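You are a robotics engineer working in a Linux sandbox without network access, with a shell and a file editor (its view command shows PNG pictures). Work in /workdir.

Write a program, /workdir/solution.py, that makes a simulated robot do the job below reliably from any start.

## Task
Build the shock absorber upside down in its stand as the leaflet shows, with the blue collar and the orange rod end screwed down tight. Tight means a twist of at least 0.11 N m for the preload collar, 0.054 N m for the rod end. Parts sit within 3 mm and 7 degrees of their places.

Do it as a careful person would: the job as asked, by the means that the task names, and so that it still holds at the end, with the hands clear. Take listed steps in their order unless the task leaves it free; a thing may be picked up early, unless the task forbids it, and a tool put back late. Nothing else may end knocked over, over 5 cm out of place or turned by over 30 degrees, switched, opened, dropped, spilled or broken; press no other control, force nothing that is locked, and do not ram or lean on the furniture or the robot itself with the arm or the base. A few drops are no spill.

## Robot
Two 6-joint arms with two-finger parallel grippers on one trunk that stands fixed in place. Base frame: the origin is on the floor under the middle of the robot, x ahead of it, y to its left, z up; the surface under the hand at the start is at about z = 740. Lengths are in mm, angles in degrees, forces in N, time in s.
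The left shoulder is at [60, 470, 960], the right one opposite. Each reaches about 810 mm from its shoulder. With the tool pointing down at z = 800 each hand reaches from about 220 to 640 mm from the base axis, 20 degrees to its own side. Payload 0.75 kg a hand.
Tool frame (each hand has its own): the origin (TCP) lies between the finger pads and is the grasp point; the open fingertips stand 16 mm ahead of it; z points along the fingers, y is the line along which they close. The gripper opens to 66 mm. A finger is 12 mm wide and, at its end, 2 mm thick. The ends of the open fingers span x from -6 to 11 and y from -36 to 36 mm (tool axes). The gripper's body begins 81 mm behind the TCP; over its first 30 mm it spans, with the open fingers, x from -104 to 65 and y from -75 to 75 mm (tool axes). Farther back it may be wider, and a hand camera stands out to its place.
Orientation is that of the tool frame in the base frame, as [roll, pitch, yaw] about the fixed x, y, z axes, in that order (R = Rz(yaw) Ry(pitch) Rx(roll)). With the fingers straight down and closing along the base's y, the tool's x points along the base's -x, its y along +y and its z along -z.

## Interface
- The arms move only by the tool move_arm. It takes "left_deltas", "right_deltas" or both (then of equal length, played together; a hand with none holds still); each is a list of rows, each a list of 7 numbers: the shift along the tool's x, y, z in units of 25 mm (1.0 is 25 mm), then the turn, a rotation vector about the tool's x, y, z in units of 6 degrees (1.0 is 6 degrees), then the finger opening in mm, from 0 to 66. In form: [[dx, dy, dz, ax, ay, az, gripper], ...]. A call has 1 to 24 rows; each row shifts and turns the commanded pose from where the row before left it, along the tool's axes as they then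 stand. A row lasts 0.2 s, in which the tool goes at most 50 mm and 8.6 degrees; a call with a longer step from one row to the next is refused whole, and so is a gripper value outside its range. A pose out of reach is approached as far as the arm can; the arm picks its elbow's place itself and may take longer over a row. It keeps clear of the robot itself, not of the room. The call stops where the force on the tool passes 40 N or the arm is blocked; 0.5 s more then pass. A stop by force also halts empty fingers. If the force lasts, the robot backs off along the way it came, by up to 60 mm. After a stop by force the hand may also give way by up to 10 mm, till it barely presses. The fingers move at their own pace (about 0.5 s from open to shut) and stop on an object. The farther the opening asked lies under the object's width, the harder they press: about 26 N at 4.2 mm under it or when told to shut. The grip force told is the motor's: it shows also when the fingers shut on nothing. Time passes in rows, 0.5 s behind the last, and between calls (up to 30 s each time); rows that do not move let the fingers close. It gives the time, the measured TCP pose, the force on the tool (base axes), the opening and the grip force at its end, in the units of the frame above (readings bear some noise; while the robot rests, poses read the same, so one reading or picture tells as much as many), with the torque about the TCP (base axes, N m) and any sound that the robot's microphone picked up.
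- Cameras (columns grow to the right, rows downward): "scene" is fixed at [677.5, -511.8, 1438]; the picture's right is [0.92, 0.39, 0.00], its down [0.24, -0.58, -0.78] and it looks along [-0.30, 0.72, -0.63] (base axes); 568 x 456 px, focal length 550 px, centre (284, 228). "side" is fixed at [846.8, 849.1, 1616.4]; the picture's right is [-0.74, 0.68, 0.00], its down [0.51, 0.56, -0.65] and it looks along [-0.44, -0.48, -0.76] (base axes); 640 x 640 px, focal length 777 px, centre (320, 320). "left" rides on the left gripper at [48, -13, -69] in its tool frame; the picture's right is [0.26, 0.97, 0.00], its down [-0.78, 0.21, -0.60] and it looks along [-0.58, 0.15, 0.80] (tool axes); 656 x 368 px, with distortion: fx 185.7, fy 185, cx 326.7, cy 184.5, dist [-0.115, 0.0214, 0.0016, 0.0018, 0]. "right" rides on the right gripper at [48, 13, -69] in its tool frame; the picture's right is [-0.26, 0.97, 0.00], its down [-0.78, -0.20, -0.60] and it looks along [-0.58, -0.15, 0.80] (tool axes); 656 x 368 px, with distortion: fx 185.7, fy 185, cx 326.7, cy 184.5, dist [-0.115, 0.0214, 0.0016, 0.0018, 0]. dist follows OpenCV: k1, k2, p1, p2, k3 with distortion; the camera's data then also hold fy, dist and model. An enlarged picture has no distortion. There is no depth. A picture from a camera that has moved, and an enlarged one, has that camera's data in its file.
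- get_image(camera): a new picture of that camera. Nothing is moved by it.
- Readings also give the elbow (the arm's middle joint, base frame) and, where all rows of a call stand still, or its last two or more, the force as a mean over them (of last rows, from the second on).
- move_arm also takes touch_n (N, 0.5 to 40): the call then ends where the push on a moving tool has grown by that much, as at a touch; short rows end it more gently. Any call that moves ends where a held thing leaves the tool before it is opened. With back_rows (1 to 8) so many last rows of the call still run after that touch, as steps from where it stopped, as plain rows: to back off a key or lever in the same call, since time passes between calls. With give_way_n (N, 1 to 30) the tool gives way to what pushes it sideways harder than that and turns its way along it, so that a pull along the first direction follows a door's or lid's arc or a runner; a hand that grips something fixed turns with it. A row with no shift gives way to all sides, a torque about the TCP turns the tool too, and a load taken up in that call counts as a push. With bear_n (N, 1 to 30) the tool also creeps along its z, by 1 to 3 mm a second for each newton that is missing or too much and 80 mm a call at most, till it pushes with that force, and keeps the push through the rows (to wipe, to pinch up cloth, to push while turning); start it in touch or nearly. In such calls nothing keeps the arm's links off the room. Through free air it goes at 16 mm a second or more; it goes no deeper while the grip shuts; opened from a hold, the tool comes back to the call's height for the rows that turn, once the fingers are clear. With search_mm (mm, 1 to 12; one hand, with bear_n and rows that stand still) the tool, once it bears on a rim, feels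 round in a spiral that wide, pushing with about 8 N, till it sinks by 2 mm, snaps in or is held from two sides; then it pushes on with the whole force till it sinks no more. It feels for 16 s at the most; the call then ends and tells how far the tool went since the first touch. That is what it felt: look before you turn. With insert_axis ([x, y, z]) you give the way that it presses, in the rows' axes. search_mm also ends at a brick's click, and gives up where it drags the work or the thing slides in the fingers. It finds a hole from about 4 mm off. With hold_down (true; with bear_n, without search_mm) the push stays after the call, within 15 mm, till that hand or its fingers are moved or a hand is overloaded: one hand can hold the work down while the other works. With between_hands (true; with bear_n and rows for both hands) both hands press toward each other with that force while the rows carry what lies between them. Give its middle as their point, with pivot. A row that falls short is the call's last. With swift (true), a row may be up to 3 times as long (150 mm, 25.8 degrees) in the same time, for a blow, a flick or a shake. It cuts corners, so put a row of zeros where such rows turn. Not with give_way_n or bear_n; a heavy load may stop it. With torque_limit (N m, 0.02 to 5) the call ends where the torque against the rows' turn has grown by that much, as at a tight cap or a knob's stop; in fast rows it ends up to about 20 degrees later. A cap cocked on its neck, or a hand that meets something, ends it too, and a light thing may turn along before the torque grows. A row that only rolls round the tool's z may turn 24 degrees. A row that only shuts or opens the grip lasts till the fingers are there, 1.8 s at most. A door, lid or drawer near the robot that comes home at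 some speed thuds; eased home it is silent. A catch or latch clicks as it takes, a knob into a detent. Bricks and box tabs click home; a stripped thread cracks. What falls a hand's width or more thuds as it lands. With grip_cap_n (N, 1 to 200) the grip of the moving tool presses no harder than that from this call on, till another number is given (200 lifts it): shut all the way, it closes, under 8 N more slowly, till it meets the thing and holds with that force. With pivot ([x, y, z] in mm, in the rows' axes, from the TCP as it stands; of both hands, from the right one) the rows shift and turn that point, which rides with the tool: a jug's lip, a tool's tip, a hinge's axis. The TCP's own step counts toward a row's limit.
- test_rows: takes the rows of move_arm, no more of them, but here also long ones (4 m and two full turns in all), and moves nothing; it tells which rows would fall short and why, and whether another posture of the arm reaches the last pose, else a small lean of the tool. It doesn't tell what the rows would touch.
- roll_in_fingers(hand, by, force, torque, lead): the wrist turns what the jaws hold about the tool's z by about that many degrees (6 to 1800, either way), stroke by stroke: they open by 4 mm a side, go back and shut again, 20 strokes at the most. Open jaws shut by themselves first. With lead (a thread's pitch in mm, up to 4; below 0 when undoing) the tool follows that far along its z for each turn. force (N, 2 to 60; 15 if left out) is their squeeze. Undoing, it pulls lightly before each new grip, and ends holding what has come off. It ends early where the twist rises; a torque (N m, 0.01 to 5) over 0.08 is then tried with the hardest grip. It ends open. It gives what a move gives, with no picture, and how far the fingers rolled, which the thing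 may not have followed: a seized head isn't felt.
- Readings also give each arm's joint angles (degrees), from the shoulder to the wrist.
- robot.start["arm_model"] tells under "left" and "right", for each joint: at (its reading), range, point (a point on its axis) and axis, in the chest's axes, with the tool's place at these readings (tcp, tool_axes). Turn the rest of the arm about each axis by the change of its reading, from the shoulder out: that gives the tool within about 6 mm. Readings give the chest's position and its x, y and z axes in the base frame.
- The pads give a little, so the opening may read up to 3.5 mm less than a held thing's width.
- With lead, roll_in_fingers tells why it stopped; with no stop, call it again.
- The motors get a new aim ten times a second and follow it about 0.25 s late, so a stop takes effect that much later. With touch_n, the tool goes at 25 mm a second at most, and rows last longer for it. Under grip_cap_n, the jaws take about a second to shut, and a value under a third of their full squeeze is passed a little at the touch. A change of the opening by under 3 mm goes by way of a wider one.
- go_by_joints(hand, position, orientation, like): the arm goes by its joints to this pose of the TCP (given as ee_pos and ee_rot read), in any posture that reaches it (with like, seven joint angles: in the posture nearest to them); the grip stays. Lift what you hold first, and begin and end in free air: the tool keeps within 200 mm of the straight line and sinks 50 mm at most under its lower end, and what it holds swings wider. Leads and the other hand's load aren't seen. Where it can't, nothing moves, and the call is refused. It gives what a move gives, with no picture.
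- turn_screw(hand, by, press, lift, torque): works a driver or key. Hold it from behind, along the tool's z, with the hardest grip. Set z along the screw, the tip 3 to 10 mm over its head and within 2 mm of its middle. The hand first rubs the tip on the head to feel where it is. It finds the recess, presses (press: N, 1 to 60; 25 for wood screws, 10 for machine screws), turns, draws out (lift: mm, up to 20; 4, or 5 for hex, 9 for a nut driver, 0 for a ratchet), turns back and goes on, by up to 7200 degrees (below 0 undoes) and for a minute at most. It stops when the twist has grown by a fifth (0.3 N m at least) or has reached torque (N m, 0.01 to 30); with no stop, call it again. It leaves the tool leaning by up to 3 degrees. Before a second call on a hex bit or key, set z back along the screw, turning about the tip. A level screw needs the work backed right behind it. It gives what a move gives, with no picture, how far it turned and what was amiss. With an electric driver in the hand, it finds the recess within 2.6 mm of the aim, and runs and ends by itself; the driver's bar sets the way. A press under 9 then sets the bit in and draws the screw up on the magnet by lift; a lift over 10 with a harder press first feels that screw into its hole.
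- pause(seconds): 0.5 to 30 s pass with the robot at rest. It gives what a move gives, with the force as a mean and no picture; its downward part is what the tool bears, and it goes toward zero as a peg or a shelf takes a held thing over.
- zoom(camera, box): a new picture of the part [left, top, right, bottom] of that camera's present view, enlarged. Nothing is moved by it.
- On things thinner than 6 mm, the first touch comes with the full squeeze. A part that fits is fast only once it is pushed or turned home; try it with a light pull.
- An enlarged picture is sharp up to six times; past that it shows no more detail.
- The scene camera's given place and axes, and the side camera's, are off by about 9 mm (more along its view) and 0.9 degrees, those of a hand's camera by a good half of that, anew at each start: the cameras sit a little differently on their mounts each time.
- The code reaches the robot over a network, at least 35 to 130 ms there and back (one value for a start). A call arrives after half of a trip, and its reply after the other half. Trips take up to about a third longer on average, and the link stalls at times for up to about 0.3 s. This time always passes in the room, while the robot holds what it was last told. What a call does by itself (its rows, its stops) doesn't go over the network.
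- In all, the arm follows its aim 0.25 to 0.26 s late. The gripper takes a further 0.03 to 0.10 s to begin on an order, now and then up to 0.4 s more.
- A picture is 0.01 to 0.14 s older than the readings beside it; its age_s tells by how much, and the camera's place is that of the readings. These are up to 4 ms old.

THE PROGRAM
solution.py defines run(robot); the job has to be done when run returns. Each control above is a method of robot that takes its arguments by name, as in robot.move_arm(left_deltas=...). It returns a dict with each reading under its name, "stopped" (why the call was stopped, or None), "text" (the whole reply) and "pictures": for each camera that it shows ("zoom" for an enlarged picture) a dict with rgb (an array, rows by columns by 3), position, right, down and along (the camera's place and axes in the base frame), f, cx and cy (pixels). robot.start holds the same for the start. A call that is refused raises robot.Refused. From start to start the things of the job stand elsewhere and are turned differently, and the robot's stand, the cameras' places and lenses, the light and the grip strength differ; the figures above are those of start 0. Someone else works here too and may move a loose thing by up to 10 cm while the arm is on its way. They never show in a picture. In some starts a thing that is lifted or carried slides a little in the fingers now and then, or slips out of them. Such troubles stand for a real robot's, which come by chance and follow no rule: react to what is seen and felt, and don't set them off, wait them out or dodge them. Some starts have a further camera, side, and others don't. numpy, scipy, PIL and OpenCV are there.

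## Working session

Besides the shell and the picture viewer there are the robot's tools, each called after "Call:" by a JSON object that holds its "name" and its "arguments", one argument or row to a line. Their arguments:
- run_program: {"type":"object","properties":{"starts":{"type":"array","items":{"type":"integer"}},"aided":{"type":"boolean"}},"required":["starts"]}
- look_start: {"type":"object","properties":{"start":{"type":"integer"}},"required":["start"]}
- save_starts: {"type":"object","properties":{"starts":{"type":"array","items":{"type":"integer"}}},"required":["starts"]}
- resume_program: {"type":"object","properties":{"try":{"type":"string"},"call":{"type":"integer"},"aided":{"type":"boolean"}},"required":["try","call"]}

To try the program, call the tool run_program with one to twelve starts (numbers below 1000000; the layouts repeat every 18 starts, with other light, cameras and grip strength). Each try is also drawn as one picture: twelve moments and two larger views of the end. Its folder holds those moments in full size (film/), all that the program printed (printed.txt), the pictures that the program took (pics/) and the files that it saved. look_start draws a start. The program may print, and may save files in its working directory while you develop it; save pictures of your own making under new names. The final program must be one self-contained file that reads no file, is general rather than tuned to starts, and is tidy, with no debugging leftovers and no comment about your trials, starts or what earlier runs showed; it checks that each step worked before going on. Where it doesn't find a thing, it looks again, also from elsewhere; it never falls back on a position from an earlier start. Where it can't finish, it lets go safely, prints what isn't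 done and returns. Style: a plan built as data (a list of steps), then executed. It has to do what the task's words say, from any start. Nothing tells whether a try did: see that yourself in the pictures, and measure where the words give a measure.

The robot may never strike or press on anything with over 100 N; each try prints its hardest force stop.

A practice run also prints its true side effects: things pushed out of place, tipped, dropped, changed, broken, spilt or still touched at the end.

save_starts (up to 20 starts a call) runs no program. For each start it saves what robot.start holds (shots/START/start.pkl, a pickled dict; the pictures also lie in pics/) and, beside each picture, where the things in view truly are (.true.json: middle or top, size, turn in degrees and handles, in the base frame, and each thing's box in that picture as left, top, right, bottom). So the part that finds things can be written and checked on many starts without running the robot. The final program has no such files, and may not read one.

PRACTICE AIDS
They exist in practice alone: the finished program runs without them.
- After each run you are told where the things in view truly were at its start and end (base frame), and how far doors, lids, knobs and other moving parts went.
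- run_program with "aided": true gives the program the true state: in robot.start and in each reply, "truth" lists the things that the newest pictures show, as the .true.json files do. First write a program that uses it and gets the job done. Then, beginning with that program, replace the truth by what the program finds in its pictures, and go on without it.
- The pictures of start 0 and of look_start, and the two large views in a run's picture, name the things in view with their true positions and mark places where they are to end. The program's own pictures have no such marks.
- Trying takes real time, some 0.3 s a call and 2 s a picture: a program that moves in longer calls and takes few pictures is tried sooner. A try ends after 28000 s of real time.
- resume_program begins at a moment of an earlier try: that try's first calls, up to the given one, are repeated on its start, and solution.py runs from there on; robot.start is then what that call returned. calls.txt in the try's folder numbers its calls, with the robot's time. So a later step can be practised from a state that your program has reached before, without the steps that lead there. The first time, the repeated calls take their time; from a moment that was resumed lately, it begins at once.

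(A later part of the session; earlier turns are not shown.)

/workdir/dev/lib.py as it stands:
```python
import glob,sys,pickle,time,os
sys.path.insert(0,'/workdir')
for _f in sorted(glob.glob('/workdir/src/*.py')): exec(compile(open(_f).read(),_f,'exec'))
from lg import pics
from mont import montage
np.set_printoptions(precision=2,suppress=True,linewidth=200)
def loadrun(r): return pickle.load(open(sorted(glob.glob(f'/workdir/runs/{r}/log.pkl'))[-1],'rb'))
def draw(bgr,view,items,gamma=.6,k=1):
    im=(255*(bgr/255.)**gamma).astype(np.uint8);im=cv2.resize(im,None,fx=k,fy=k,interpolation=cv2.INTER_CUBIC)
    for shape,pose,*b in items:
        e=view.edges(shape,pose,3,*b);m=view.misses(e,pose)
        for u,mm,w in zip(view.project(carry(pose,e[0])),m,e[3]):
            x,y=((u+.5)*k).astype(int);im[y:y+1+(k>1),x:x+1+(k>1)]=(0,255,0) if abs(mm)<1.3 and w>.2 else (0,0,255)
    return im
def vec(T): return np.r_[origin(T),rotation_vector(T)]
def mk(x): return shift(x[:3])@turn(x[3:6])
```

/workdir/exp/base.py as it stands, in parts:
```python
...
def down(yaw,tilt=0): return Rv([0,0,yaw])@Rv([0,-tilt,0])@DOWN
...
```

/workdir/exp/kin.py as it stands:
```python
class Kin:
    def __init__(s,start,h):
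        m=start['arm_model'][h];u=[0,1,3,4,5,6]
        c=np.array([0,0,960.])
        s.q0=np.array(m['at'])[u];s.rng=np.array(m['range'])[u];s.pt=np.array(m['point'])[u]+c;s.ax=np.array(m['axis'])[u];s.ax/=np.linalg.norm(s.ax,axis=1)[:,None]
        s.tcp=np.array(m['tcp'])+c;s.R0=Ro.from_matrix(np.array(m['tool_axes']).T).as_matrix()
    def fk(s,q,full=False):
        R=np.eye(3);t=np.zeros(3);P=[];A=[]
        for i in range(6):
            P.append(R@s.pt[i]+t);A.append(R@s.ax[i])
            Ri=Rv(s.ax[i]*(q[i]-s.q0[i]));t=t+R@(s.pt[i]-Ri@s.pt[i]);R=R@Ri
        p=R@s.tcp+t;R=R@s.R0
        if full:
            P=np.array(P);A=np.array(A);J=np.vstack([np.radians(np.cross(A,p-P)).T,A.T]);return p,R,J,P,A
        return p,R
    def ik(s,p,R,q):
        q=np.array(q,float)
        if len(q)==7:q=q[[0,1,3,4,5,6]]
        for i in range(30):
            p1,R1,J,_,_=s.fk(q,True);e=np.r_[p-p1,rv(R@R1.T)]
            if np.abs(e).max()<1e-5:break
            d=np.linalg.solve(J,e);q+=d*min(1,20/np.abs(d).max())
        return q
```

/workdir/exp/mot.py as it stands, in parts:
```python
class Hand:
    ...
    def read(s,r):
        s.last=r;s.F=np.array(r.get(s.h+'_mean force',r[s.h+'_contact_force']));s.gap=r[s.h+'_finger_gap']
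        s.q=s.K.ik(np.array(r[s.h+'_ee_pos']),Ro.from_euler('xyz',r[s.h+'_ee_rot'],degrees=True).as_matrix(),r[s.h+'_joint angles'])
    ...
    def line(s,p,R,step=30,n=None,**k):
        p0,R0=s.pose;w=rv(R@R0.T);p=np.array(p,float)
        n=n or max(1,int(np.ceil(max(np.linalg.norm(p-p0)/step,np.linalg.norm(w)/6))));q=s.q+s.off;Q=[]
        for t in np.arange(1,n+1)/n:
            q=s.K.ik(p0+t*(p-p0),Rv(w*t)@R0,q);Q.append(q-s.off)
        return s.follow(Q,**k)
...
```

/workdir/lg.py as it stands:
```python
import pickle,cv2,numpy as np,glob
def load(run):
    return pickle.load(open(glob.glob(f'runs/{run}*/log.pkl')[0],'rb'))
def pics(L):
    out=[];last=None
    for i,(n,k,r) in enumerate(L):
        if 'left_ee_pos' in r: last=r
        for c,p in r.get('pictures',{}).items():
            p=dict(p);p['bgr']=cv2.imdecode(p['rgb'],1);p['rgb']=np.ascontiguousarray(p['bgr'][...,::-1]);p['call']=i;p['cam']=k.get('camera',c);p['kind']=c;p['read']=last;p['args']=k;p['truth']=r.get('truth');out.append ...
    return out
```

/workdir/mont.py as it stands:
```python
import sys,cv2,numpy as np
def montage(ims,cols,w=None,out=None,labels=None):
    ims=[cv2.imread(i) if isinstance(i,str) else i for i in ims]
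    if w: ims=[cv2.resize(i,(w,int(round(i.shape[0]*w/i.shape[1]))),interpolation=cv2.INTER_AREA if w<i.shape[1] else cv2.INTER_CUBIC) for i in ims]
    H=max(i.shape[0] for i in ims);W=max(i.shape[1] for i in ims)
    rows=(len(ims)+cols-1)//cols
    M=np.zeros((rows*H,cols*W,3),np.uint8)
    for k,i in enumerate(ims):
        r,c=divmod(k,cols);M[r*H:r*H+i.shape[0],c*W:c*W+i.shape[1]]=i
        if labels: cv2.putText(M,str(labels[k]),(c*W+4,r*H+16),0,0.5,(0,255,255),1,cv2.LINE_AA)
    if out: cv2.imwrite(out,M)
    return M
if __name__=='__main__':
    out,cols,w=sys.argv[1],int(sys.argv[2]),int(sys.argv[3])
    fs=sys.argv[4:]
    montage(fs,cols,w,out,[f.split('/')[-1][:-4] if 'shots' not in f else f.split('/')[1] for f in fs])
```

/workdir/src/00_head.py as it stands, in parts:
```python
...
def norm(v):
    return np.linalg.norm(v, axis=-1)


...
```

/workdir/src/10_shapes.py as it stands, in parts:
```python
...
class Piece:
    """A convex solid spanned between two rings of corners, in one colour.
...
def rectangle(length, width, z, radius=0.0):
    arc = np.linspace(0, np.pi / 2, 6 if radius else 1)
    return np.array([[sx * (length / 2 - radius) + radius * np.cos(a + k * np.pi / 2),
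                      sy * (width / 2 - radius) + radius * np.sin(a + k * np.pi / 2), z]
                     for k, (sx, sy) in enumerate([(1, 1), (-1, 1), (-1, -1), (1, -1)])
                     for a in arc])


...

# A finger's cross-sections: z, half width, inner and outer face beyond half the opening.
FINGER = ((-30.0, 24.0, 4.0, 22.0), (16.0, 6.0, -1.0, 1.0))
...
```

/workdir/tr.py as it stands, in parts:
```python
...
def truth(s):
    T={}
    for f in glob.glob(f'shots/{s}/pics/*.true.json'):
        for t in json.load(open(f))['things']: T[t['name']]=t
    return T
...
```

View /workdir/v/a.jpg

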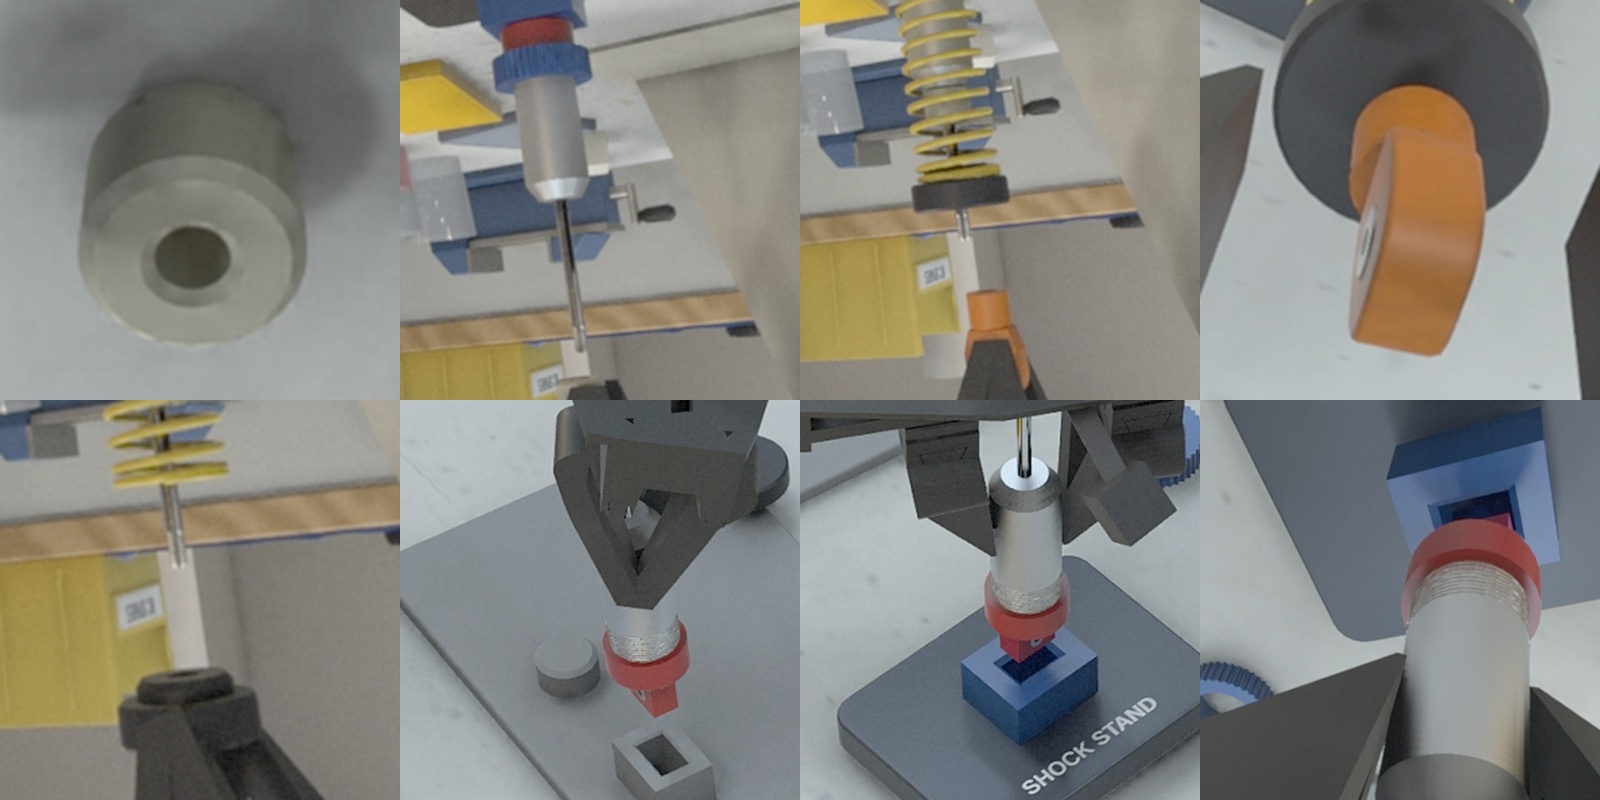

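```bash
cd /workdir && cat tr.py && python3 - <<'E'
from tr import *
import numpy as np
P=['shock stand','shock body','preload collar','bump stop','coil spring','spring seat','rod end']
A={}
for s in range(18):
    T=truth(s)
    dx=T['spare hood']['centre'][0]-611
    for n,t in T.items():
        if n in P or 'size' not in t or n in('leaflet','shock parts holder'):continue
        A.setdefault(n,[]).append([t['centre'][0]-dx,*t['centre'][1:],*t['size'],t.get('yaw',0)])
for n,a in A.items():
    a=np.array(a);m=np.median(a,0)
    if m[0]<720 and abs(m[1])<620: print(n,len(a),m,a[:,:2].std(0).round())
    A[n]=m
for s in range(18):
    T=truth(s);dx=T['spare hood']['centre'][0]-611;o=[]
    for p in P:
        if p not in T: o.append(p+'?');continue
        for n,m in A.items():
            c,sn=np.cos(np.radians(m[6])),np.sin(np.radians(m[6]));d=np.array(T[p]['centre'][:2])-m[:2]-[dx,0];q=np.abs([c*d[0]+sn*d[1],-sn*d[0]+c*d[1]])-m[3:5]/2;D=np.linalg.norm(np.maximum(q,0))
            if D<60:o.append(f'{p}-{n}:{D:.0f}')
    print(s,dx,o)
E
```

```text
import json,glob,pickle
names=["shock stand","shock parts holder","shock body","bump stop","coil spring","spring seat","preload collar","rod end"]
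def truth(s):
    T={}
    for f in glob.glob(f'shots/{s}/pics/*.true.json'):
        for t in json.load(open(f))['things']: T[t['name']]=t
    return T
if __name__=='__main__':
  for n in names:
    print(n)
    for s in range(18):
        t=truth(s).get(n)
        print('  ',s,t and (t['centre'],t['size'],t['yaw'],t['tilt'],t['foot_top_z']))
  for s in range(18):
    d=pickle.load(open(f'shots/{s}/start.pkl','rb'))
    print(s,d['left_ee_pos'],d['right_ee_pos'],d['chest position'],d['chest axes'][0],d['pictures']['scene']['position'],d['pictures']['scene']['f'],d['pictures']['scene']['rgb'].shape,'side' in d['pictures'])Traceback (most recent call last):
  File "<stdin>", line 7, in <module>
KeyError: 'spare hood'
```

```bash
cd /workdir && python3 - <<'E'
from tr import *
import numpy as np
P=['shock stand','shock body','preload collar','bump stop','coil spring','spring seat','rod end']
A={}
def DX(T):
    for n,x in (('spare hood',611),('radio transmitter',607),('lamp board jig',585),('spare tailgate',593)):
        if n in T:return T[n]['centre'][0]-x
for s in range(18):
    T=truth(s)
    dx=DX(T)
    for n,t in T.items():
        if n in P or 'size' not in t or n in('leaflet','shock parts holder'):continue
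        A.setdefault(n,[]).append([t['centre'][0]-dx,*t['centre'][1:],*t['size'],t.get('yaw',0)])
for n,a in A.items():
    a=np.array(a);m=np.median(a,0)
    if m[0]<720 and abs(m[1])<620: print(n,len(a),m,a[:,:2].std(0).round())
    A[n]=m
for s in range(18):
    T=truth(s);dx=DX(T);o=[]
    for p in P+['leaflet']:
        if p not in T: o.append(p+'?');continue
        if p=='leaflet':continue
        for n,m in A.items():
            c,sn=np.cos(np.radians(m[6])),np.sin(np.radians(m[6]));d=np.array(T[p]['centre'][:2])-m[:2]-[dx,0];q=np.abs([c*d[0]+sn*d[1],-sn*d[0]+c*d[1]])-m[3:5]/2;D=np.linalg.norm(np.maximum(q,0))
            if D<60:o.append(f'{p}-{n}:{D:.0f}')
    print(s,dx,T['shock stand']['centre'][0]-dx,T['shock parts holder']['centre'][0]-dx,o)
E
```

```text
Traceback (most recent call last):
  File "<stdin>", line 13, in <module>
TypeError: unsupported operand type(s) for -: 'float' and 'NoneType'
```

```bash
cd /workdir && cat > tr.py <<'E'
import json,glob,pickle,os
names=["shock stand","shock parts holder","shock body","bump stop","coil spring","spring seat","preload collar","rod end"]
def truth(s):
    T={}
    for d in os.listdir('/workdir/shots'):
        if int(d)%18==s%18:
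            for f in glob.glob(f'/workdir/shots/{d}/pics/*.true.json'):
                for t in json.load(open(f))['things']: T[t['name']]=t
    return T
E
python3 - <<'E'
from tr import *
import numpy as np
P=['shock stand','shock body','preload collar','bump stop','coil spring','spring seat','rod end']
A={}
def DX(T):
    for n,x in (('spare hood',611),('radio transmitter',607),('lamp board jig',585),('spare tailgate',593),('throttle lever',590)):
        if n in T:return T[n]['centre'][0]-x
for s in range(18):
    T=truth(s)
    dx=DX(T)
    if dx is None: continue
    for n,t in T.items():
        if n in P or 'size' not in t or n in('leaflet','shock parts holder'):continue
        A.setdefault(n,[]).append([t['centre'][0]-dx,*t['centre'][1:],*t['size'],t.get('yaw',0)])
for n,a in A.items():
    a=np.array(a);m=np.median(a,0)
    if m[0]<720 and abs(m[1])<620: print(n,len(a),m,a[:,:2].std(0).round())
    A[n]=m
for s in range(18):
    T=truth(s);dx=DX(T);o=[]
    if dx is None: continue
    for p in P+['leaflet']:
        if p not in T: o.append(p+'?');continue
        if p=='leaflet':continue
        for n,m in A.items():
            c,sn=np.cos(np.radians(m[6])),np.sin(np.radians(m[6]));d=np.array(T[p]['centre'][:2])-m[:2]-[dx,0];q=np.abs([c*d[0]+sn*d[1],-sn*d[0]+c*d[1]])-m[3:5]/2;D=np.linalg.norm(np.maximum(q,0))
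            if D<60:o.append(f'{p}-{n}:{D:.0f}')
    print(s,dx,T['shock stand']['centre'][0]-dx,T['shock parts holder']['centre'][0]-dx,o)
E
```

```text
spare hood 12 [611. 151. 744. 136. 109.   9. -77.] [ 0. 58.]
spare tailgate 11 [ 593.  264.  745.  144.   69.   11. -101.] [ 0. 44.]
transmitter battery 13 [ 613. -155.  786.   41.   23.   16.  -86.] [ 0. 63.]
radio transmitter 11 [ 607. -164.  788.  159.  128.   97.  -86.] [ 0. 62.]
lamp board jig 15 [585. -10. 749.  90.  60.  17. -90.] [ 0. 60.]
soldering iron 6 [ 652. -290.  788.   22.  191.   21.  -90.] [ 0. 67.]
roof hatch 5 [593. 463. 744.  90.  77.   9. -73.] [ 0. 40.]
print support scrap 2 [658.  -7. 747.  29.  18.  14. -60.] [ 0. 25.]
nylon mount block 1 [ 578.  572.  753.   60.   33.   26. -109.] [0. 0.]
0 -50.0 402.0 431.0 ['rod end-radio transmitter:32', 'rod end-lamp board jig:52', 'leaflet?']
1 0.0 459.0 456.0 ['shock body-radio transmitter:55', 'leaflet?']
2 50.0 432.0 426.0 ['leaflet?']
3 -50.0 425.0 416.0 ['bump stop-lamp board jig:43', 'spring seat-radio transmitter:19', 'spring seat-lamp board jig:47']
4 0.0 447.0 452.0 ['preload collar-spare hood:55', 'preload collar-lamp board jig:26']
5 50.0 437.0 455.0 []
7 0.0 467.0 430.0 ['bump stop-lamp board jig:53', 'leaflet?']
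8 0.0 436.0 439.0 []
9 50.0 452.0 449.0 ['spring seat-radio transmitter:47']
10 0.0 425.0 431.0 ['bump stop-radio transmitter:34', 'bump stop-lamp board jig:53', 'coil spring-spare hood:39', 'leaflet?']
11 0.0 363.0 448.0 ['shock body-radio transmitter:56', 'preload collar-radio transmitter:45']
12 0.0 455.0 446.0 ['rod end-spare hood:60']
13 0.0 465.0 440.0 ['spring seat-soldering iron:59', 'leaflet?']
14 -50.0 391.0 417.0 ['rod end-lamp board jig:55']
15 0.0 413.0 448.0 ['coil spring-lamp board jig:36', 'leaflet?']
16 0.0 381.0 443.0 ['coil spring-radio transmitter:44', 'leaflet?']
17 -100.0 446.0 441.0 []
```

```bash
cd /workdir && python3 - <<'E'
import re
s=open('src/10_shapes.py').read()
a=s.index("# A finger's cross");b=s.index("FLIP =")
s=s[:a]+'''# A finger's cross-sections: z, middle x, half width, inner and outer face beyond half the opening.
FINGER = np.array([[-45.0, -1.56, 21.82, 5.75, 28.22], [15.81, 3.23, 4.99, -0.05, 1.66]])


def fingers(gap):
    """The two fingers, in the tool's frame."""
    rings = [rectangle(2 * half, outer - inner, z) + [x, (gap + inner + outer) / 2, 0]
             for z, x, half, inner, outer in FINGER]
    return [Piece(*rings, "black"), Piece(*(ring[::-1] * [1, -1, 1] for ring in rings), "black")]


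'''+s[b:]
open('src/10_shapes.py','w').write(s)
E
cat > exp/e14.py <<'E'
def main(robot):
    H={h:Hand(robot,h) for h in ('left','right')};T={t['name']:t for t in robot.start['truth']}
    def park(h,s): H[h].g=66;H[h].line([295,s*360,1090],down(-25*s))
    def zoom(h,box):
        r=robot.zoom(camera=h,box=box);T.update({t['name']:t for t in r['truth']});return r
    for h,s in (('left',1),('right',-1)):
        A=H[h];p,R=A.pose;A.line([p[0],p[1],max(p[2],1040)],R)
    park('right',-1)
    for h,s in (('left',1),('right',-1)):
        A=H[h];A.line([300,s*150,1060],down(-15*s))
        for k,(p,R,g) in enumerate([([300,s*150,1020],down(-15*s),66),([370,s*110,1000],down(-15*s,5),50),([420,s*130,1000],down(-15*s,15),66)]):
            A.g=g;A.line(p,R);r=zoom(h,[177,0,477,170]);c=r['pictures']['zoom']
            if k<2: zoom(h,[217,90,437,214])
            if k==0 and s==1: zoom(h,[350,0,650,170])
            for n in ('bump stop','spring seat','rod end','preload collar','shock body','coil spring'):
                if n not in T or T[n].get('done'):continue
                d=np.array(T[n]['centre'])-c['position'];x=np.array([d@c['right'],d@c['down']])/(d@c['along']);r2=x@x;u,v=x*(1-.115*r2+.0214*r2*r2)*185+[326.7,184.5]
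                if abs(u-327)<140 and 25<v<135 and n not in DONE:
                    DONE.add(n);v=max(v,32);zoom(h,[int(u-55),int(v-31),int(u+55),int(v+31)]);robot.log[-1][1]['target']=n
        A.line([300,s*150,1080],down(-15*s));park(h,s)
DONE=set()
E
cat exp/base.py exp/kin.py exp/mot.py exp/e14.py > solution.py
```

```text
(no output)
```

Call:
{"name": "run_program", "arguments": {
  "starts": [54,55,56,57,59,62,64,65,67],
  "aided": true
}}

```text
start 54: the program ran to its end; ended at 29 s after 32 calls; force stops 0; side effects: none; picture: runs/023_start54/film.png
truly, at the start (base frame, mm): shock stand middle [352.0, 237.0, 755.0], turned 163.0 degrees; shock body middle [413.0, 45.0, 804.0], turned -90.0 degrees; bump stop middle [320.0, -178.0, 745.0], turned -29.0 degrees; coil spring middle [398.0, 115.0, 772.0], turned -135.0 degrees; spring seat middle [316.0, 12.0, 749.0], turned -116.0 degrees; preload collar middle [299.0, 150.0, 744.0], turned 94.0 degrees; rod end middle [458.0, -77.0, 753.0], turned 86.0 degrees; shock parts holder middle [381.0, -5.0, 751.0], turned -90.0 degrees; spare hood middle [561.0, 200.0, 744.0], turned -77.0 degrees; spare tailgate middle [543.0, 364.0, 745.0], turned -101.0 degrees; throttle lever middle [540.0, -71.0, 796.0], slid to -0.0 (shut -22.0, open 22.0); transmitter power switch middle [528.0, -108.0, 780.0], turned to -12.0 degrees (shut -12.0, open 12.0); lamp board jig middle [535.0, 40.0, 749.0], turned -90.0 degrees; steering wheel middle [546.0, -155.0, 789.0], turned to -0.0 degrees (shut -35.0, open 35.0); transmitter battery middle [563.0, -105.0, 786.0], turned -86.0 degrees; radio transmitter middle [557.0, -114.0, 788.0], turned -86.0 degrees
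truly, at the end (base frame, mm): shock stand middle [352.0, 237.0, 755.0], turned 163.0 degrees; shock body middle [413.0, 45.0, 804.0], turned -90.0 degrees; bump stop middle [320.0, -178.0, 745.0], turned -29.0 degrees; coil spring middle [398.0, 115.0, 772.0], turned -135.0 degrees; spring seat middle [316.0, 12.0, 749.0], turned -116.0 degrees; preload collar middle [299.0, 150.0, 744.0], turned 94.0 degrees; rod end middle [458.0, -77.0, 753.0], turned 86.0 degrees; temperature dial middle [412.0, -452.0, 816.0], turned to 0.0 degrees (shut 0.0, open 240.0); soldering station middle [517.0, -450.0, 794.0], turned -90.0 degrees; tie rod middle [338.0, -573.0, 806.0], slid to 0.0 (shut -8.0, open 8.0); sandpaper sheet middle [333.0, -446.0, 741.0], its own corners [[356.0, -394.0, 740.0], [277.0, -436.0, 740.0], [310.0, -498.0, 740.0], [389.0, -456.0, 740.0]], 100% lying open; leaflet middle [343.0, 601.0, 873.0], turned -89.0 degrees; left front truck wheel middle [254.0, -606.0, 793.0], turned to 0.0 degrees (shut 0.0, open 360.0); iron cord middle [484.0, -325.0, 748.0]; right front truck wheel middle [446.0, -606.0, 793.0], turned to 0.0 degrees (shut 0.0, open 360.0); soldering iron middle [602.0, -265.0, 788.0], turned -90.0 degrees
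truly, parts that move: throttle lever slides from -22 (shut) to 22 (open) mm: -0 at the start, -0 to -0 on the way, -0 at the end; transmitter power switch turns from -12 (shut) to 12 (open) degrees: -12 at the start, -12 to -12 on the way, -12 at the end; steering wheel turns from -35 (shut) to 35 (open) degrees: -0 at the start, -0 to -0 on the way, -0 at the end; left tow shackle turns from 0 (shut) to 100 (open) degrees: 0 at the start, 0 to 0 on the way, 0 at the end; temperature dial turns from 0 (shut) to 240 (open) degrees: 0 at the start, 0 to 0 on the way, 0 at the end; tie rod slides from -8 (shut) to 8 (open) mm: 0 at the start, 0 to 0 on the way, 0 at the end; left front truck wheel turns from 0 (shut) to 360 (open) degrees: 0 at the start, 0 to 0 on the way, 0 at the end; right front truck wheel turns from 0 (shut) to 360 (open) degrees: 0 at the start, 0 to 0 on the way, 0 at the end

start 55: the program ran to its end; ended at 28 s after 32 calls; force stops 0; side effects: none; picture: runs/023_start55/film.png
truly, at the start (base frame, mm): shock stand middle [459.0, 65.0, 755.0], turned 167.0 degrees; shock body middle [491.0, -60.0, 804.0], turned -93.0 degrees; bump stop middle [413.0, 170.0, 745.0], turned -108.0 degrees; coil spring middle [371.0, -17.0, 753.0], turned -98.0 degrees; spring seat middle [342.0, -277.0, 746.0], turned 93.0 degrees; preload collar middle [326.0, 4.0, 744.0], turned 166.0 degrees; rod end middle [430.0, -110.0, 759.0], turned -109.0 degrees; shock parts holder middle [456.0, -108.0, 751.0], turned -93.0 degrees; spare hood middle [611.0, 100.0, 744.0], turned -77.0 degrees; throttle lever middle [590.0, -171.0, 796.0], slid to -0.0 (shut -22.0, open 22.0); spare tailgate middle [593.0, 264.0, 745.0], turned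 -101.0 degrees; transmitter power switch middle [578.0, -208.0, 780.0], turned to -12.0 degrees (shut -12.0, open 12.0); steering wheel middle [596.0, -255.0, 789.0], turned to -0.0 degrees (shut -35.0, open 35.0); transmitter battery middle [613.0, -205.0, 786.0], turned -86.0 degrees; lamp board jig middle [585.0, -60.0, 749.0], turned -90.0 degrees; radio transmitter middle [607.0, -214.0, 788.0], turned -86.0 degrees
truly, at the end (base frame, mm): shock stand middle [459.0, 65.0, 755.0], turned 167.0 degrees; shock body middle [491.0, -60.0, 804.0], turned -93.0 degrees; bump stop middle [413.0, 170.0, 745.0], turned -108.0 degrees; coil spring middle [371.0, -17.0, 753.0], turned -98.0 degrees; spring seat middle [342.0, -277.0, 746.0], turned 93.0 degrees; preload collar middle [326.0, 4.0, 744.0], turned 166.0 degrees; rod end middle [430.0, -110.0, 759.0], turned -109.0 degrees; leaflet middle [421.0, 516.0, 873.0], turned -89.0 degrees; temperature dial middle [462.0, -552.0, 816.0], turned to 0.0 degrees (shut 0.0, open 240.0); sandpaper sheet middle [383.0, -546.0, 741.0], its own corners [[406.0, -494.0, 740.0], [327.0, -536.0, 740.0], [360.0, -598.0, 740.0], [439.0, -556.0, 740.0]], 100% lying open; soldering station middle [567.0, -550.0, 794.0], turned -90.0 degrees; iron cord middle [534.0, -425.0, 748.0]; steering wheel middle [596.0, -255.0, 789.0], turned to -0.0 degrees (shut -35.0, open 35.0); transmitter power switch middle [578.0, -208.0, 780.0], turned to -12.0 degrees (shut -12.0, open 12.0); soldering iron middle [652.0, -365.0, 788.0], turned -90.0 degrees
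truly, parts that move: throttle lever slides from -22 (shut) to 22 (open) mm: -0 at the start, -0 to -0 on the way, -0 at the end; transmitter power switch turns from -12 (shut) to 12 (open) degrees: -12 at the start, -12 to -12 on the way, -12 at the end; steering wheel turns from -35 (shut) to 35 (open) degrees: -0 at the start, -0 to -0 on the way, -0 at the end; temperature dial turns from 0 (shut) to 240 (open) degrees: 0 at the start, 0 to 0 on the way, 0 at the end

start 56: the program ran to its end; ended at 30 s after 32 calls; force stops 0; side effects: none; picture: runs/023_start56/film.png
truly, at the start (base frame, mm): shock stand middle [482.0, 187.0, 755.0], turned -66.0 degrees; shock body middle [512.0, 31.0, 804.0], turned -94.0 degrees; bump stop middle [449.0, -140.0, 745.0], turned 140.0 degrees; coil spring middle [370.0, 1.0, 772.0], turned -21.0 degrees; spring seat middle [519.0, -194.0, 746.0], turned 39.0 degrees; preload collar middle [534.0, -58.0, 750.0], turned -67.0 degrees; rod end middle [384.0, -66.0, 753.0], turned 83.0 degrees; shock parts holder middle [476.0, -16.0, 751.0], turned -94.0 degrees; throttle lever middle [640.0, -121.0, 796.0], slid to -0.0 (shut -22.0, open 22.0); transmitter power switch middle [628.0, -158.0, 780.0], turned to -12.0 degrees (shut -12.0, open 12.0); steering wheel middle [646.0, -205.0, 789.0], turned to -0.0 degrees (shut -35.0, open 35.0); transmitter battery middle [663.0, -155.0, 786.0], turned -86.0 degrees; radio transmitter middle [657.0, -164.0, 788.0], turned -86.0 degrees; lamp board jig middle [635.0, -10.0, 749.0], turned -90.0 degrees; spare hood middle [661.0, 151.0, 744.0], turned -77.0 degrees; leaflet middle [442.0, 505.0, 873.0], turned -90.0 degrees
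truly, at the end (base frame, mm): shock stand middle [482.0, 187.0, 755.0], turned -66.0 degrees; shock body middle [512.0, 31.0, 804.0], turned -94.0 degrees; bump stop middle [449.0, -140.0, 745.0], turned 140.0 degrees; coil spring middle [370.0, 1.0, 772.0], turned -21.0 degrees; spring seat middle [519.0, -194.0, 746.0], turned 39.0 degrees; preload collar middle [534.0, -58.0, 750.0], turned -67.0 degrees; rod end middle [384.0, -66.0, 753.0], turned 83.0 degrees; leaflet middle [442.0, 505.0, 873.0], turned -90.0 degrees; temperature dial middle [512.0, -502.0, 816.0], turned to 0.0 degrees (shut 0.0, open 240.0); soldering station switch middle [494.0, -454.0, 762.0], turned to -12.0 degrees (shut -12.0, open 12.0); sandpaper sheet middle [433.0, -496.0, 741.0], its own corners [[456.0, -444.0, 740.0], [377.0, -486.0, 740.0], [410.0, -548.0, 740.0], [489.0, -506.0, 740.0]], 100% lying open; left front truck wheel middle [354.0, -656.0, 793.0], turned to 0.0 degrees (shut 0.0, open 360.0); soldering station middle [617.0, -499.0, 794.0], turned -90.0 degrees; iron cord middle [584.0, -375.0, 748.0]
truly, parts that move: throttle lever slides from -22 (shut) to 22 (open) mm: -0 at the start, -0 to -0 on the way, -0 at the end; transmitter power switch turns from -12 (shut) to 12 (open) degrees: -12 at the start, -12 to -12 on the way, -12 at the end; steering wheel turns from -35 (shut) to 35 (open) degrees: -0 at the start, -0 to -0 on the way, -0 at the end; left tow shackle turns from 0 (shut) to 100 (open) degrees: 0 at the start, 0 to 0 on the way, 0 at the end; temperature dial turns from 0 (shut) to 240 (open) degrees: 0 at the start, 0 to 0 on the way, 0 at the end; soldering station switch turns from -12 (shut) to 12 (open) degrees: -12 at the start, -12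 to -12 on the way, -12 at the end; left front truck wheel turns from 0 (shut) to 360 (open) degrees: 0 at the start, 0 to 0 on the way, 0 at the end

start 57: the program ran to its end; ended at 30 s after 32 calls; force stops 0; side effects: none; picture: runs/023_start57/film.png
truly, at the start (base frame, mm): shock stand middle [375.0, 115.0, 755.0], turned 62.0 degrees; shock body middle [389.0, -75.0, 804.0], turned -80.0 degrees; bump stop middle [462.0, -5.0, 745.0], turned 61.0 degrees; coil spring middle [388.0, 14.0, 772.0], turned 71.0 degrees; spring seat middle [469.0, -85.0, 746.0], turned 104.0 degrees; preload collar middle [312.0, -207.0, 748.0], turned 169.0 degrees; rod end middle [252.0, 11.0, 753.0], turned 57.0 degrees; shock parts holder middle [366.0, -130.0, 751.0], turned -80.0 degrees; throttle lever middle [540.0, -221.0, 796.0], slid to -0.0 (shut -22.0, open 22.0); transmitter power switch middle [528.0, -258.0, 780.0], turned to -12.0 degrees (shut -12.0, open 12.0); lamp board jig middle [535.0, -110.0, 749.0], turned -90.0 degrees; transmitter battery middle [563.0, -255.0, 786.0], turned -86.0 degrees; steering wheel middle [546.0, -305.0, 789.0], turned to -0.0 degrees (shut -35.0, open 35.0); radio transmitter middle [557.0, -264.0, 788.0], turned -86.0 degrees; lamp lead middle [600.0, -147.0, 744.0]; leaflet middle [360.0, 445.0, 873.0], turned -89.0 degrees
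truly, at the end (base frame, mm): shock stand middle [375.0, 115.0, 755.0], turned 62.0 degrees; shock body middle [389.0, -75.0, 804.0], turned -80.0 degrees; bump stop middle [462.0, -5.0, 745.0], turned 61.0 degrees; coil spring middle [388.0, 14.0, 772.0], turned 71.0 degrees; spring seat middle [469.0, -85.0, 746.0], turned 104.0 degrees; preload collar middle [312.0, -207.0, 748.0], turned 169.0 degrees; rod end middle [252.0, 11.0, 753.0], turned 57.0 degrees; leaflet middle [360.0, 445.0, 873.0], turned -89.0 degrees; temperature dial middle [412.0, -602.0, 816.0], turned to 0.0 degrees (shut 0.0, open 240.0); steering wheel middle [546.0, -305.0, 789.0], turned to -0.0 degrees (shut -35.0, open 35.0); left tow shackle middle [322.0, -660.0, 827.0], turned to 0.0 degrees (shut 0.0, open 100.0); transmitter power switch middle [528.0, -258.0, 780.0], turned to -12.0 degrees (shut -12.0, open 12.0); soldering station middle [517.0, -600.0, 794.0], turned -90.0 degrees; right tow shackle middle [378.0, -660.0, 827.0], turned to 0.0 degrees (shut 0.0, open 100.0); throttle lever middle [540.0, -221.0, 796.0], slid to -0.0 (shut -22.0, open 22.0); iron cord middle [484.0, -475.0, 748.0]
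truly, parts that move: throttle lever slides from -22 (shut) to 22 (open) mm: -0 at the start, -0 to -0 on the way, -0 at the end; transmitter power switch turns from -12 (shut) to 12 (open) degrees: -12 at the start, -12 to -12 on the way, -12 at the end; steering wheel turns from -35 (shut) to 35 (open) degrees: -0 at the start, -0 to -0 on the way, -0 at the end; temperature dial turns from 0 (shut) to 240 (open) degrees: 0 at the start, 0 to 0 on the way, 0 at the end; left tow shackle turns from 0 (shut) to 100 (open) degrees: 0 at the start, 0 to 0 on the way, 0 at the end; right tow shackle turns from 0 (shut) to 100 (open) degrees: 0 at the start, 0 to 0 on the way, 0 at the end

start 59: the program ran to its end; ended at 29 s after 31 calls; force stops 0; side effects: none; picture: runs/023_start59/film.png
truly, at the start (base frame, mm): shock stand middle [487.0, 139.0, 755.0], turned -93.0 degrees; shock body middle [539.0, -13.0, 804.0], turned -92.0 degrees; bump stop middle [394.0, 109.0, 745.0], turned 109.0 degrees; coil spring middle [366.0, 7.0, 772.0], turned 95.0 degrees; spring seat middle [443.0, 19.0, 749.0], turned -59.0 degrees; preload collar middle [500.0, -139.0, 750.0], turned -133.0 degrees; rod end middle [350.0, 46.0, 753.0], turned 44.0 degrees; leaflet middle [447.0, 486.0, 873.0], turned -87.0 degrees; spare tailgate middle [643.0, 314.0, 745.0], turned -101.0 degrees; shock parts holder middle [505.0, -62.0, 751.0], turned -92.0 degrees; roof hatch middle [643.0, 463.0, 744.0], turned -73.0 degrees; spare hood middle [661.0, 150.0, 744.0], turned -77.0 degrees
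truly, at the end (base frame, mm): shock stand middle [487.0, 139.0, 755.0], turned -93.0 degrees; shock body middle [539.0, -13.0, 804.0], turned -92.0 degrees; bump stop middle [394.0, 109.0, 745.0], turned 109.0 degrees; coil spring middle [366.0, 7.0, 772.0], turned 95.0 degrees; spring seat middle [443.0, 19.0, 749.0], turned -59.0 degrees; preload collar middle [500.0, -139.0, 750.0], turned -133.0 degrees; rod end middle [350.0, 46.0, 753.0], turned 44.0 degrees; leaflet middle [447.0, 486.0, 873.0], turned -87.0 degrees; sandpaper sheet middle [433.0, -496.0, 741.0], its own corners [[456.0, -444.0, 740.0], [377.0, -486.0, 740.0], [410.0, -548.0, 740.0], [489.0, -506.0, 740.0]], 100% lying open; left front truck wheel middle [354.0, -656.0, 793.0], turned to 0.0 degrees (shut 0.0, open 360.0); soldering station middle [617.0, -500.0, 794.0], turned -90.0 degrees
truly, parts that move: tie rod slides from -8 (shut) to 8 (open) mm: 0 at the start, 0 to 0 on the way, 0 at the end; left front truck wheel turns from 0 (shut) to 360 (open) degrees: 0 at the start, 0 to 0 on the way, 0 at the end; throttle lever slides from -22 (shut) to 22 (open) mm: -0 at the start, -0 to -0 on the way, -0 at the end; transmitter power switch turns from -12 (shut) to 12 (open) degrees: -12 at the start, -12 to -12 on the way, -12 at the end; steering wheel turns from -35 (shut) to 35 (open) degrees: -0 at the start, -0 to -0 on the way, -0 at the end

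start 62: the program ran to its end; ended at 29 s after 32 calls; force stops 0; side effects: none; picture: runs/023_start62/film.png
truly, at the start (base frame, mm): shock stand middle [436.0, 225.0, 755.0], turned -62.0 degrees; shock body middle [471.0, -16.0, 804.0], turned -90.0 degrees; bump stop middle [452.0, 33.0, 746.0], turned -2.0 degrees; coil spring middle [502.0, 88.0, 772.0], turned 104.0 degrees; spring seat middle [323.0, -188.0, 746.0], turned -121.0 degrees; preload collar middle [468.0, -276.0, 744.0], turned -143.0 degrees; rod end middle [360.0, -82.0, 753.0], turned -108.0 degrees; shock parts holder middle [439.0, -66.0, 751.0], turned -90.0 degrees; spare hood middle [611.0, 150.0, 744.0], turned -77.0 degrees; spare tailgate middle [593.0, 314.0, 745.0], turned -101.0 degrees; lamp board jig middle [585.0, -10.0, 749.0], turned -90.0 degrees; throttle lever middle [590.0, -121.0, 796.0], slid to -0.0 (shut -22.0, open 22.0); transmitter power switch middle [578.0, -158.0, 780.0], turned to -12.0 degrees (shut -12.0, open 12.0); steering wheel middle [596.0, -205.0, 789.0], turned to -0.0 degrees (shut -35.0, open 35.0); transmitter battery middle [613.0, -155.0, 786.0], turned -86.0 degrees; radio transmitter middle [607.0, -164.0, 788.0], turned -86.0 degrees
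truly, at the end (base frame, mm): shock stand middle [436.0, 225.0, 755.0], turned -62.0 degrees; shock body middle [471.0, -16.0, 804.0], turned -90.0 degrees; bump stop middle [452.0, 33.0, 746.0], turned -2.0 degrees; coil spring middle [502.0, 88.0, 772.0], turned 104.0 degrees; spring seat middle [323.0, -188.0, 746.0], turned -121.0 degrees; preload collar middle [468.0, -276.0, 744.0], turned -143.0 degrees; rod end middle [360.0, -82.0, 753.0], turned -108.0 degrees; left tow shackle middle [372.0, -560.0, 827.0], turned to 0.0 degrees (shut 0.0, open 100.0); leaflet middle [408.0, 565.0, 873.0], turned -93.0 degrees; temperature dial middle [462.0, -502.0, 816.0], turned to 0.0 degrees (shut 0.0, open 240.0); sandpaper sheet middle [383.0, -496.0, 741.0], its own corners [[406.0, -444.0, 740.0], [327.0, -486.0, 740.0], [360.0, -548.0, 740.0], [439.0, -506.0, 740.0]], 100% lying open; soldering station middle [567.0, -500.0, 794.0], turned -90.0 degrees; left front truck wheel middle [304.0, -656.0, 793.0], turned to 0.0 degrees (shut 0.0, open 360.0); iron cord middle [534.0, -375.0, 748.0]
truly, parts that move: throttle lever slides from -22 (shut) to 22 (open) mm: -0 at the start, -0 to -0 on the way, -0 at the end; transmitter power switch turns from -12 (shut) to 12 (open) degrees: -12 at the start, -12 to -12 on the way, -12 at the end; steering wheel turns from -35 (shut) to 35 (open) degrees: -0 at the start, -0 to -0 on the way, -0 at the end; left tow shackle turns from 0 (shut) to 100 (open) degrees: 0 at the start, 0 to 0 on the way, 0 at the end; temperature dial turns from 0 (shut) to 240 (open) degrees: 0 at the start, 0 to 0 on the way, 0 at the end; left front truck wheel turns from 0 (shut) to 360 (open) degrees: 0 at the start, 0 to 0 on the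 way, 0 at the end

start 64: the program ran to its end; ended at 30 s after 32 calls; force stops 0; side effects: none; picture: runs/023_start64/film.png
truly, at the start (base frame, mm): shock stand middle [425.0, 242.0, 755.0], turned -173.0 degrees; shock body middle [463.0, 95.0, 804.0], turned -90.0 degrees; bump stop middle [506.0, -76.0, 745.0], turned 117.0 degrees; coil spring middle [519.0, 133.0, 772.0], turned -18.0 degrees; spring seat middle [334.0, 169.0, 746.0], turned 67.0 degrees; preload collar middle [450.0, 146.0, 748.0], turned 65.0 degrees; rod end middle [366.0, -24.0, 753.0], turned -77.0 degrees; shock parts holder middle [431.0, 45.0, 751.0], turned -90.0 degrees; throttle lever middle [590.0, -21.0, 796.0], slid to -0.0 (shut -22.0, open 22.0); transmitter power switch middle [578.0, -58.0, 780.0], turned to -12.0 degrees (shut -12.0, open 12.0); steering wheel middle [596.0, -105.0, 789.0], turned to -0.0 degrees (shut -35.0, open 35.0); transmitter battery middle [613.0, -55.0, 786.0], turned -86.0 degrees; radio transmitter middle [607.0, -64.0, 788.0], turned -86.0 degrees; lamp board jig middle [585.0, 90.0, 749.0], turned -90.0 degrees; iron cord middle [534.0, -275.0, 748.0]; soldering iron middle [652.0, -215.0, 788.0], turned -90.0 degrees
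truly, at the end (base frame, mm): shock stand middle [425.0, 242.0, 755.0], turned -173.0 degrees; shock body middle [463.0, 95.0, 804.0], turned -90.0 degrees; bump stop middle [506.0, -76.0, 745.0], turned 117.0 degrees; coil spring middle [519.0, 133.0, 772.0], turned -18.0 degrees; spring seat middle [334.0, 169.0, 746.0], turned 67.0 degrees; preload collar middle [450.0, 146.0, 748.0], turned 65.0 degrees; rod end middle [366.0, -24.0, 753.0], turned -77.0 degrees; left tow shackle middle [372.0, -460.0, 827.0], turned to 0.0 degrees (shut 0.0, open 100.0); right tow shackle middle [428.0, -460.0, 827.0], turned to 0.0 degrees (shut 0.0, open 100.0); temperature dial middle [462.0, -402.0, 816.0], turned to 0.0 degrees (shut 0.0, open 240.0); tie rod middle [388.0, -523.0, 806.0], slid to 0.0 (shut -8.0, open 8.0); left front truck wheel middle [304.0, -556.0, 793.0], turned to 0.0 degrees (shut 0.0, open 360.0); leaflet middle [393.0, 585.0, 873.0], turned -89.0 degrees; soldering station switch middle [444.0, -354.0, 762.0], turned to -12.0 degrees (shut -12.0, open 12.0); sandpaper sheet middle [383.0, -396.0, 741.0], its own corners [[406.0, -344.0, 740.0], [327.0, -386.0, 740.0], [360.0, -448.0, 740.0], [439.0, -406.0, 740.0]], 100% lying open; soldering station middle [567.0, -400.0, 794.0], turned -90.0 degrees
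truly, parts that move: throttle lever slides from -22 (shut) to 22 (open) mm: -0 at the start, -0 to -0 on the way, -0 at the end; transmitter power switch turns from -12 (shut) to 12 (open) degrees: -12 at the start, -12 to -12 on the way, -12 at the end; steering wheel turns from -35 (shut) to 35 (open) degrees: -0 at the start, -0 to -0 on the way, -0 at the end; left tow shackle turns from 0 (shut) to 100 (open) degrees: 0 at the start, 0 to 0 on the way, 0 at the end; right tow shackle turns from 0 (shut) to 100 (open) degrees: 0 at the start, 0 to 0 on the way, 0 at the end; temperature dial turns from 0 (shut) to 240 (open) degrees: 0 at the start, 0 to 0 on the way, 0 at the end; tie rod slides from -8 (shut) to 8 (open) mm: 0 at the start, 0 to 0 on the way, 0 at the end; left steering knuckle turns from -14 (shut) to 14 (open) degrees: 0 at the start, 0 to 0 on the way, 0 at the end

start 65: the program ran to its end; ended at 29 s after 32 calls; force stops 0; side effects: none; picture: runs/023_start65/film.png
truly, at the start (base frame, mm): shock stand middle [363.0, 130.0, 755.0], turned -123.0 degrees; shock body middle [483.0, -77.0, 804.0], turned -94.0 degrees; bump stop middle [453.0, 190.0, 745.0], turned -49.0 degrees; coil spring middle [491.0, 0.0, 752.0], turned 175.0 degrees; spring seat middle [315.0, -82.0, 746.0], turned 4.0 degrees; preload collar middle [501.0, -205.0, 750.0], turned 99.0 degrees; rod end middle [444.0, -109.0, 759.0], turned 90.0 degrees; shock parts holder middle [448.0, -125.0, 751.0], turned -94.0 degrees; leaflet middle [407.0, 448.0, 873.0], turned -96.0 degrees; throttle lever middle [590.0, -171.0, 796.0], slid to -0.0 (shut -22.0, open 22.0); transmitter power switch middle [578.0, -208.0, 780.0], turned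 to -12.0 degrees (shut -12.0, open 12.0); lamp board jig middle [585.0, -60.0, 749.0], turned -90.0 degrees; transmitter battery middle [613.0, -205.0, 786.0], turned -86.0 degrees; steering wheel middle [596.0, -255.0, 789.0], turned to -0.0 degrees (shut -35.0, open 35.0); radio transmitter middle [607.0, -214.0, 788.0], turned -86.0 degrees; spare tailgate middle [593.0, 264.0, 745.0], turned -101.0 degrees
truly, at the end (base frame, mm): shock stand middle [363.0, 130.0, 755.0], turned -123.0 degrees; shock body middle [483.0, -77.0, 804.0], turned -94.0 degrees; bump stop middle [453.0, 190.0, 745.0], turned -49.0 degrees; coil spring middle [491.0, 0.0, 752.0], turned 175.0 degrees; spring seat middle [315.0, -82.0, 746.0], turned 4.0 degrees; preload collar middle [501.0, -205.0, 750.0], turned 99.0 degrees; rod end middle [444.0, -109.0, 759.0], turned 90.0 degrees; leaflet middle [407.0, 448.0, 873.0], turned -96.0 degrees; temperature dial middle [462.0, -552.0, 816.0], turned to 0.0 degrees (shut 0.0, open 240.0); soldering station switch middle [444.0, -504.0, 762.0], turned to -12.0 degrees (shut -12.0, open 12.0); soldering station middle [567.0, -550.0, 794.0], turned -90.0 degrees; sandpaper sheet middle [383.0, -546.0, 741.0], its own corners [[406.0, -494.0, 740.0], [327.0, -536.0, 740.0], [360.0, -598.0, 740.0], [439.0, -556.0, 740.0]], 100% lying open; iron cord middle [534.0, -425.0, 748.0]; tie rod middle [388.0, -673.0, 806.0], slid to 0.0 (shut -8.0, open 8.0); steering wheel middle [596.0, -255.0, 789.0], turned to -0.0 degrees (shut -35.0, open 35.0); soldering iron middle [652.0, -365.0, 788.0], turned -90.0 degrees
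truly, parts that move: throttle lever slides from -22 (shut) to 22 (open) mm: -0 at the start, -0 to -0 on the way, -0 at the end; transmitter power switch turns from -12 (shut) to 12 (open) degrees: -12 at the start, -12 to -12 on the way, -12 at the end; steering wheel turns from -35 (shut) to 35 (open) degrees: -0 at the start, -0 to -0 on the way, -0 at the end; left tow shackle turns from 0 (shut) to 100 (open) degrees: 0 at the start, 0 to 0 on the way, 0 at the end; temperature dial turns from 0 (shut) to 240 (open) degrees: 0 at the start, 0 to 0 on the way, 0 at the end; right tow shackle turns from 0 (shut) to 100 (open) degrees: 0 at the start, 0 to 0 on the way, 0 at the end; soldering station switch turns from -12 (shut) to 12 (open) degrees: -12 at the start, -12 to -12 on the way, -12 at the end; tie rod slides from -8 (shut) to 8 (open) mm: 0 at the start, 0 to 0 on the way, 0 at the end

start 67: the program ran to its end; ended at 29 s after 32 calls; force stops 0; side effects: none; picture: runs/023_start67/film.png
truly, at the start (base frame, mm): shock stand middle [465.0, 11.0, 755.0], turned 103.0 degrees; shock body middle [473.0, -102.0, 804.0], turned -90.0 degrees; bump stop middle [449.0, -313.0, 745.0], turned 44.0 degrees; coil spring middle [378.0, 60.0, 772.0], turned -139.0 degrees; spring seat middle [500.0, -318.0, 746.0], turned -4.0 degrees; preload collar middle [322.0, -131.0, 744.0], turned -127.0 degrees; rod end middle [331.0, 1.0, 753.0], turned 168.0 degrees; shock parts holder middle [440.0, -152.0, 751.0], turned -90.0 degrees; throttle lever middle [590.0, -221.0, 796.0], slid to -0.0 (shut -22.0, open 22.0); transmitter power switch middle [578.0, -258.0, 780.0], turned to -12.0 degrees (shut -12.0, open 12.0); steering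 wheel middle [596.0, -305.0, 789.0], turned to -0.0 degrees (shut -35.0, open 35.0); transmitter battery middle [613.0, -255.0, 786.0], turned -86.0 degrees; radio transmitter middle [607.0, -264.0, 788.0], turned -86.0 degrees; lamp board jig middle [585.0, -110.0, 749.0], turned -90.0 degrees; soldering iron middle [652.0, -415.0, 788.0], turned -90.0 degrees; iron cord middle [534.0, -475.0, 748.0]
truly, at the end (base frame, mm): shock stand middle [465.0, 11.0, 755.0], turned 103.0 degrees; shock body middle [473.0, -102.0, 804.0], turned -90.0 degrees; bump stop middle [449.0, -313.0, 745.0], turned 44.0 degrees; coil spring middle [378.0, 60.0, 772.0], turned -139.0 degrees; spring seat middle [500.0, -318.0, 746.0], turned -4.0 degrees; preload collar middle [322.0, -131.0, 744.0], turned -127.0 degrees; rod end middle [331.0, 1.0, 753.0], turned 168.0 degrees; leaflet middle [400.0, 423.0, 873.0], turned -86.0 degrees; temperature dial middle [462.0, -602.0, 816.0], turned to 0.0 degrees (shut 0.0, open 240.0); left tow shackle middle [372.0, -660.0, 827.0], turned to 0.0 degrees (shut 0.0, open 100.0); soldering station switch middle [444.0, -554.0, 762.0], turned to -12.0 degrees (shut -12.0, open 12.0); right tow shackle middle [428.0, -660.0, 827.0], turned to 0.0 degrees (shut 0.0, open 100.0); soldering station middle [567.0, -599.0, 794.0], turned -90.0 degrees; sandpaper sheet middle [383.0, -596.0, 741.0], its own corners [[406.0, -544.0, 740.0], [327.0, -586.0, 740.0], [360.0, -648.0, 740.0], [439.0, -606.0, 740.0]], 100% lying open; steering wheel middle [596.0, -305.0, 789.0], turned to -0.0 degrees (shut -35.0, open 35.0); transmitter power switch middle [578.0, -258.0, 780.0], turned to -12.0 degrees (shut -12.0, open 12.0)
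truly, parts that move: throttle lever slides from -22 (shut) to 22 (open) mm: -0 at the start, -0 to -0 on the way, -0 at the end; transmitter power switch turns from -12 (shut) to 12 (open) degrees: -12 at the start, -12 to -12 on the way, -12 at the end; steering wheel turns from -35 (shut) to 35 (open) degrees: -0 at the start, -0 to -0 on the way, -0 at the end; temperature dial turns from 0 (shut) to 240 (open) degrees: 0 at the start, 0 to 0 on the way, 0 at the end; left tow shackle turns from 0 (shut) to 100 (open) degrees: 0 at the start, 0 to 0 on the way, 0 at the end; soldering station switch turns from -12 (shut) to 12 (open) degrees: -12 at the start, -12 to -12 on the way, -12 at the end; right tow shackle turns from 0 (shut) to 100 (open) degrees: 0 at the start, 0 to 0 on the way, 0 at the end
```

```bash
cd /workdir; ls runs | tail -9; cd dev; cat > t4.py <<'E'
from lib import *
ims=[];lab=[]
for s in (54,62,67):
    for p in pics(loadrun(f'023_start{s}')):
        if p['args'].get('box')==[177,0,477,170]: ims.append(p['bgr']);lab.append(f"{s} {p['cam']}")
montage(ims,3,520,'../v/a.jpg',lab)
E
python3 t4.py
```

```text
023_start54
023_start55
023_start56
023_start57
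023_start59
023_start62
023_start64
023_start65
023_start67
```

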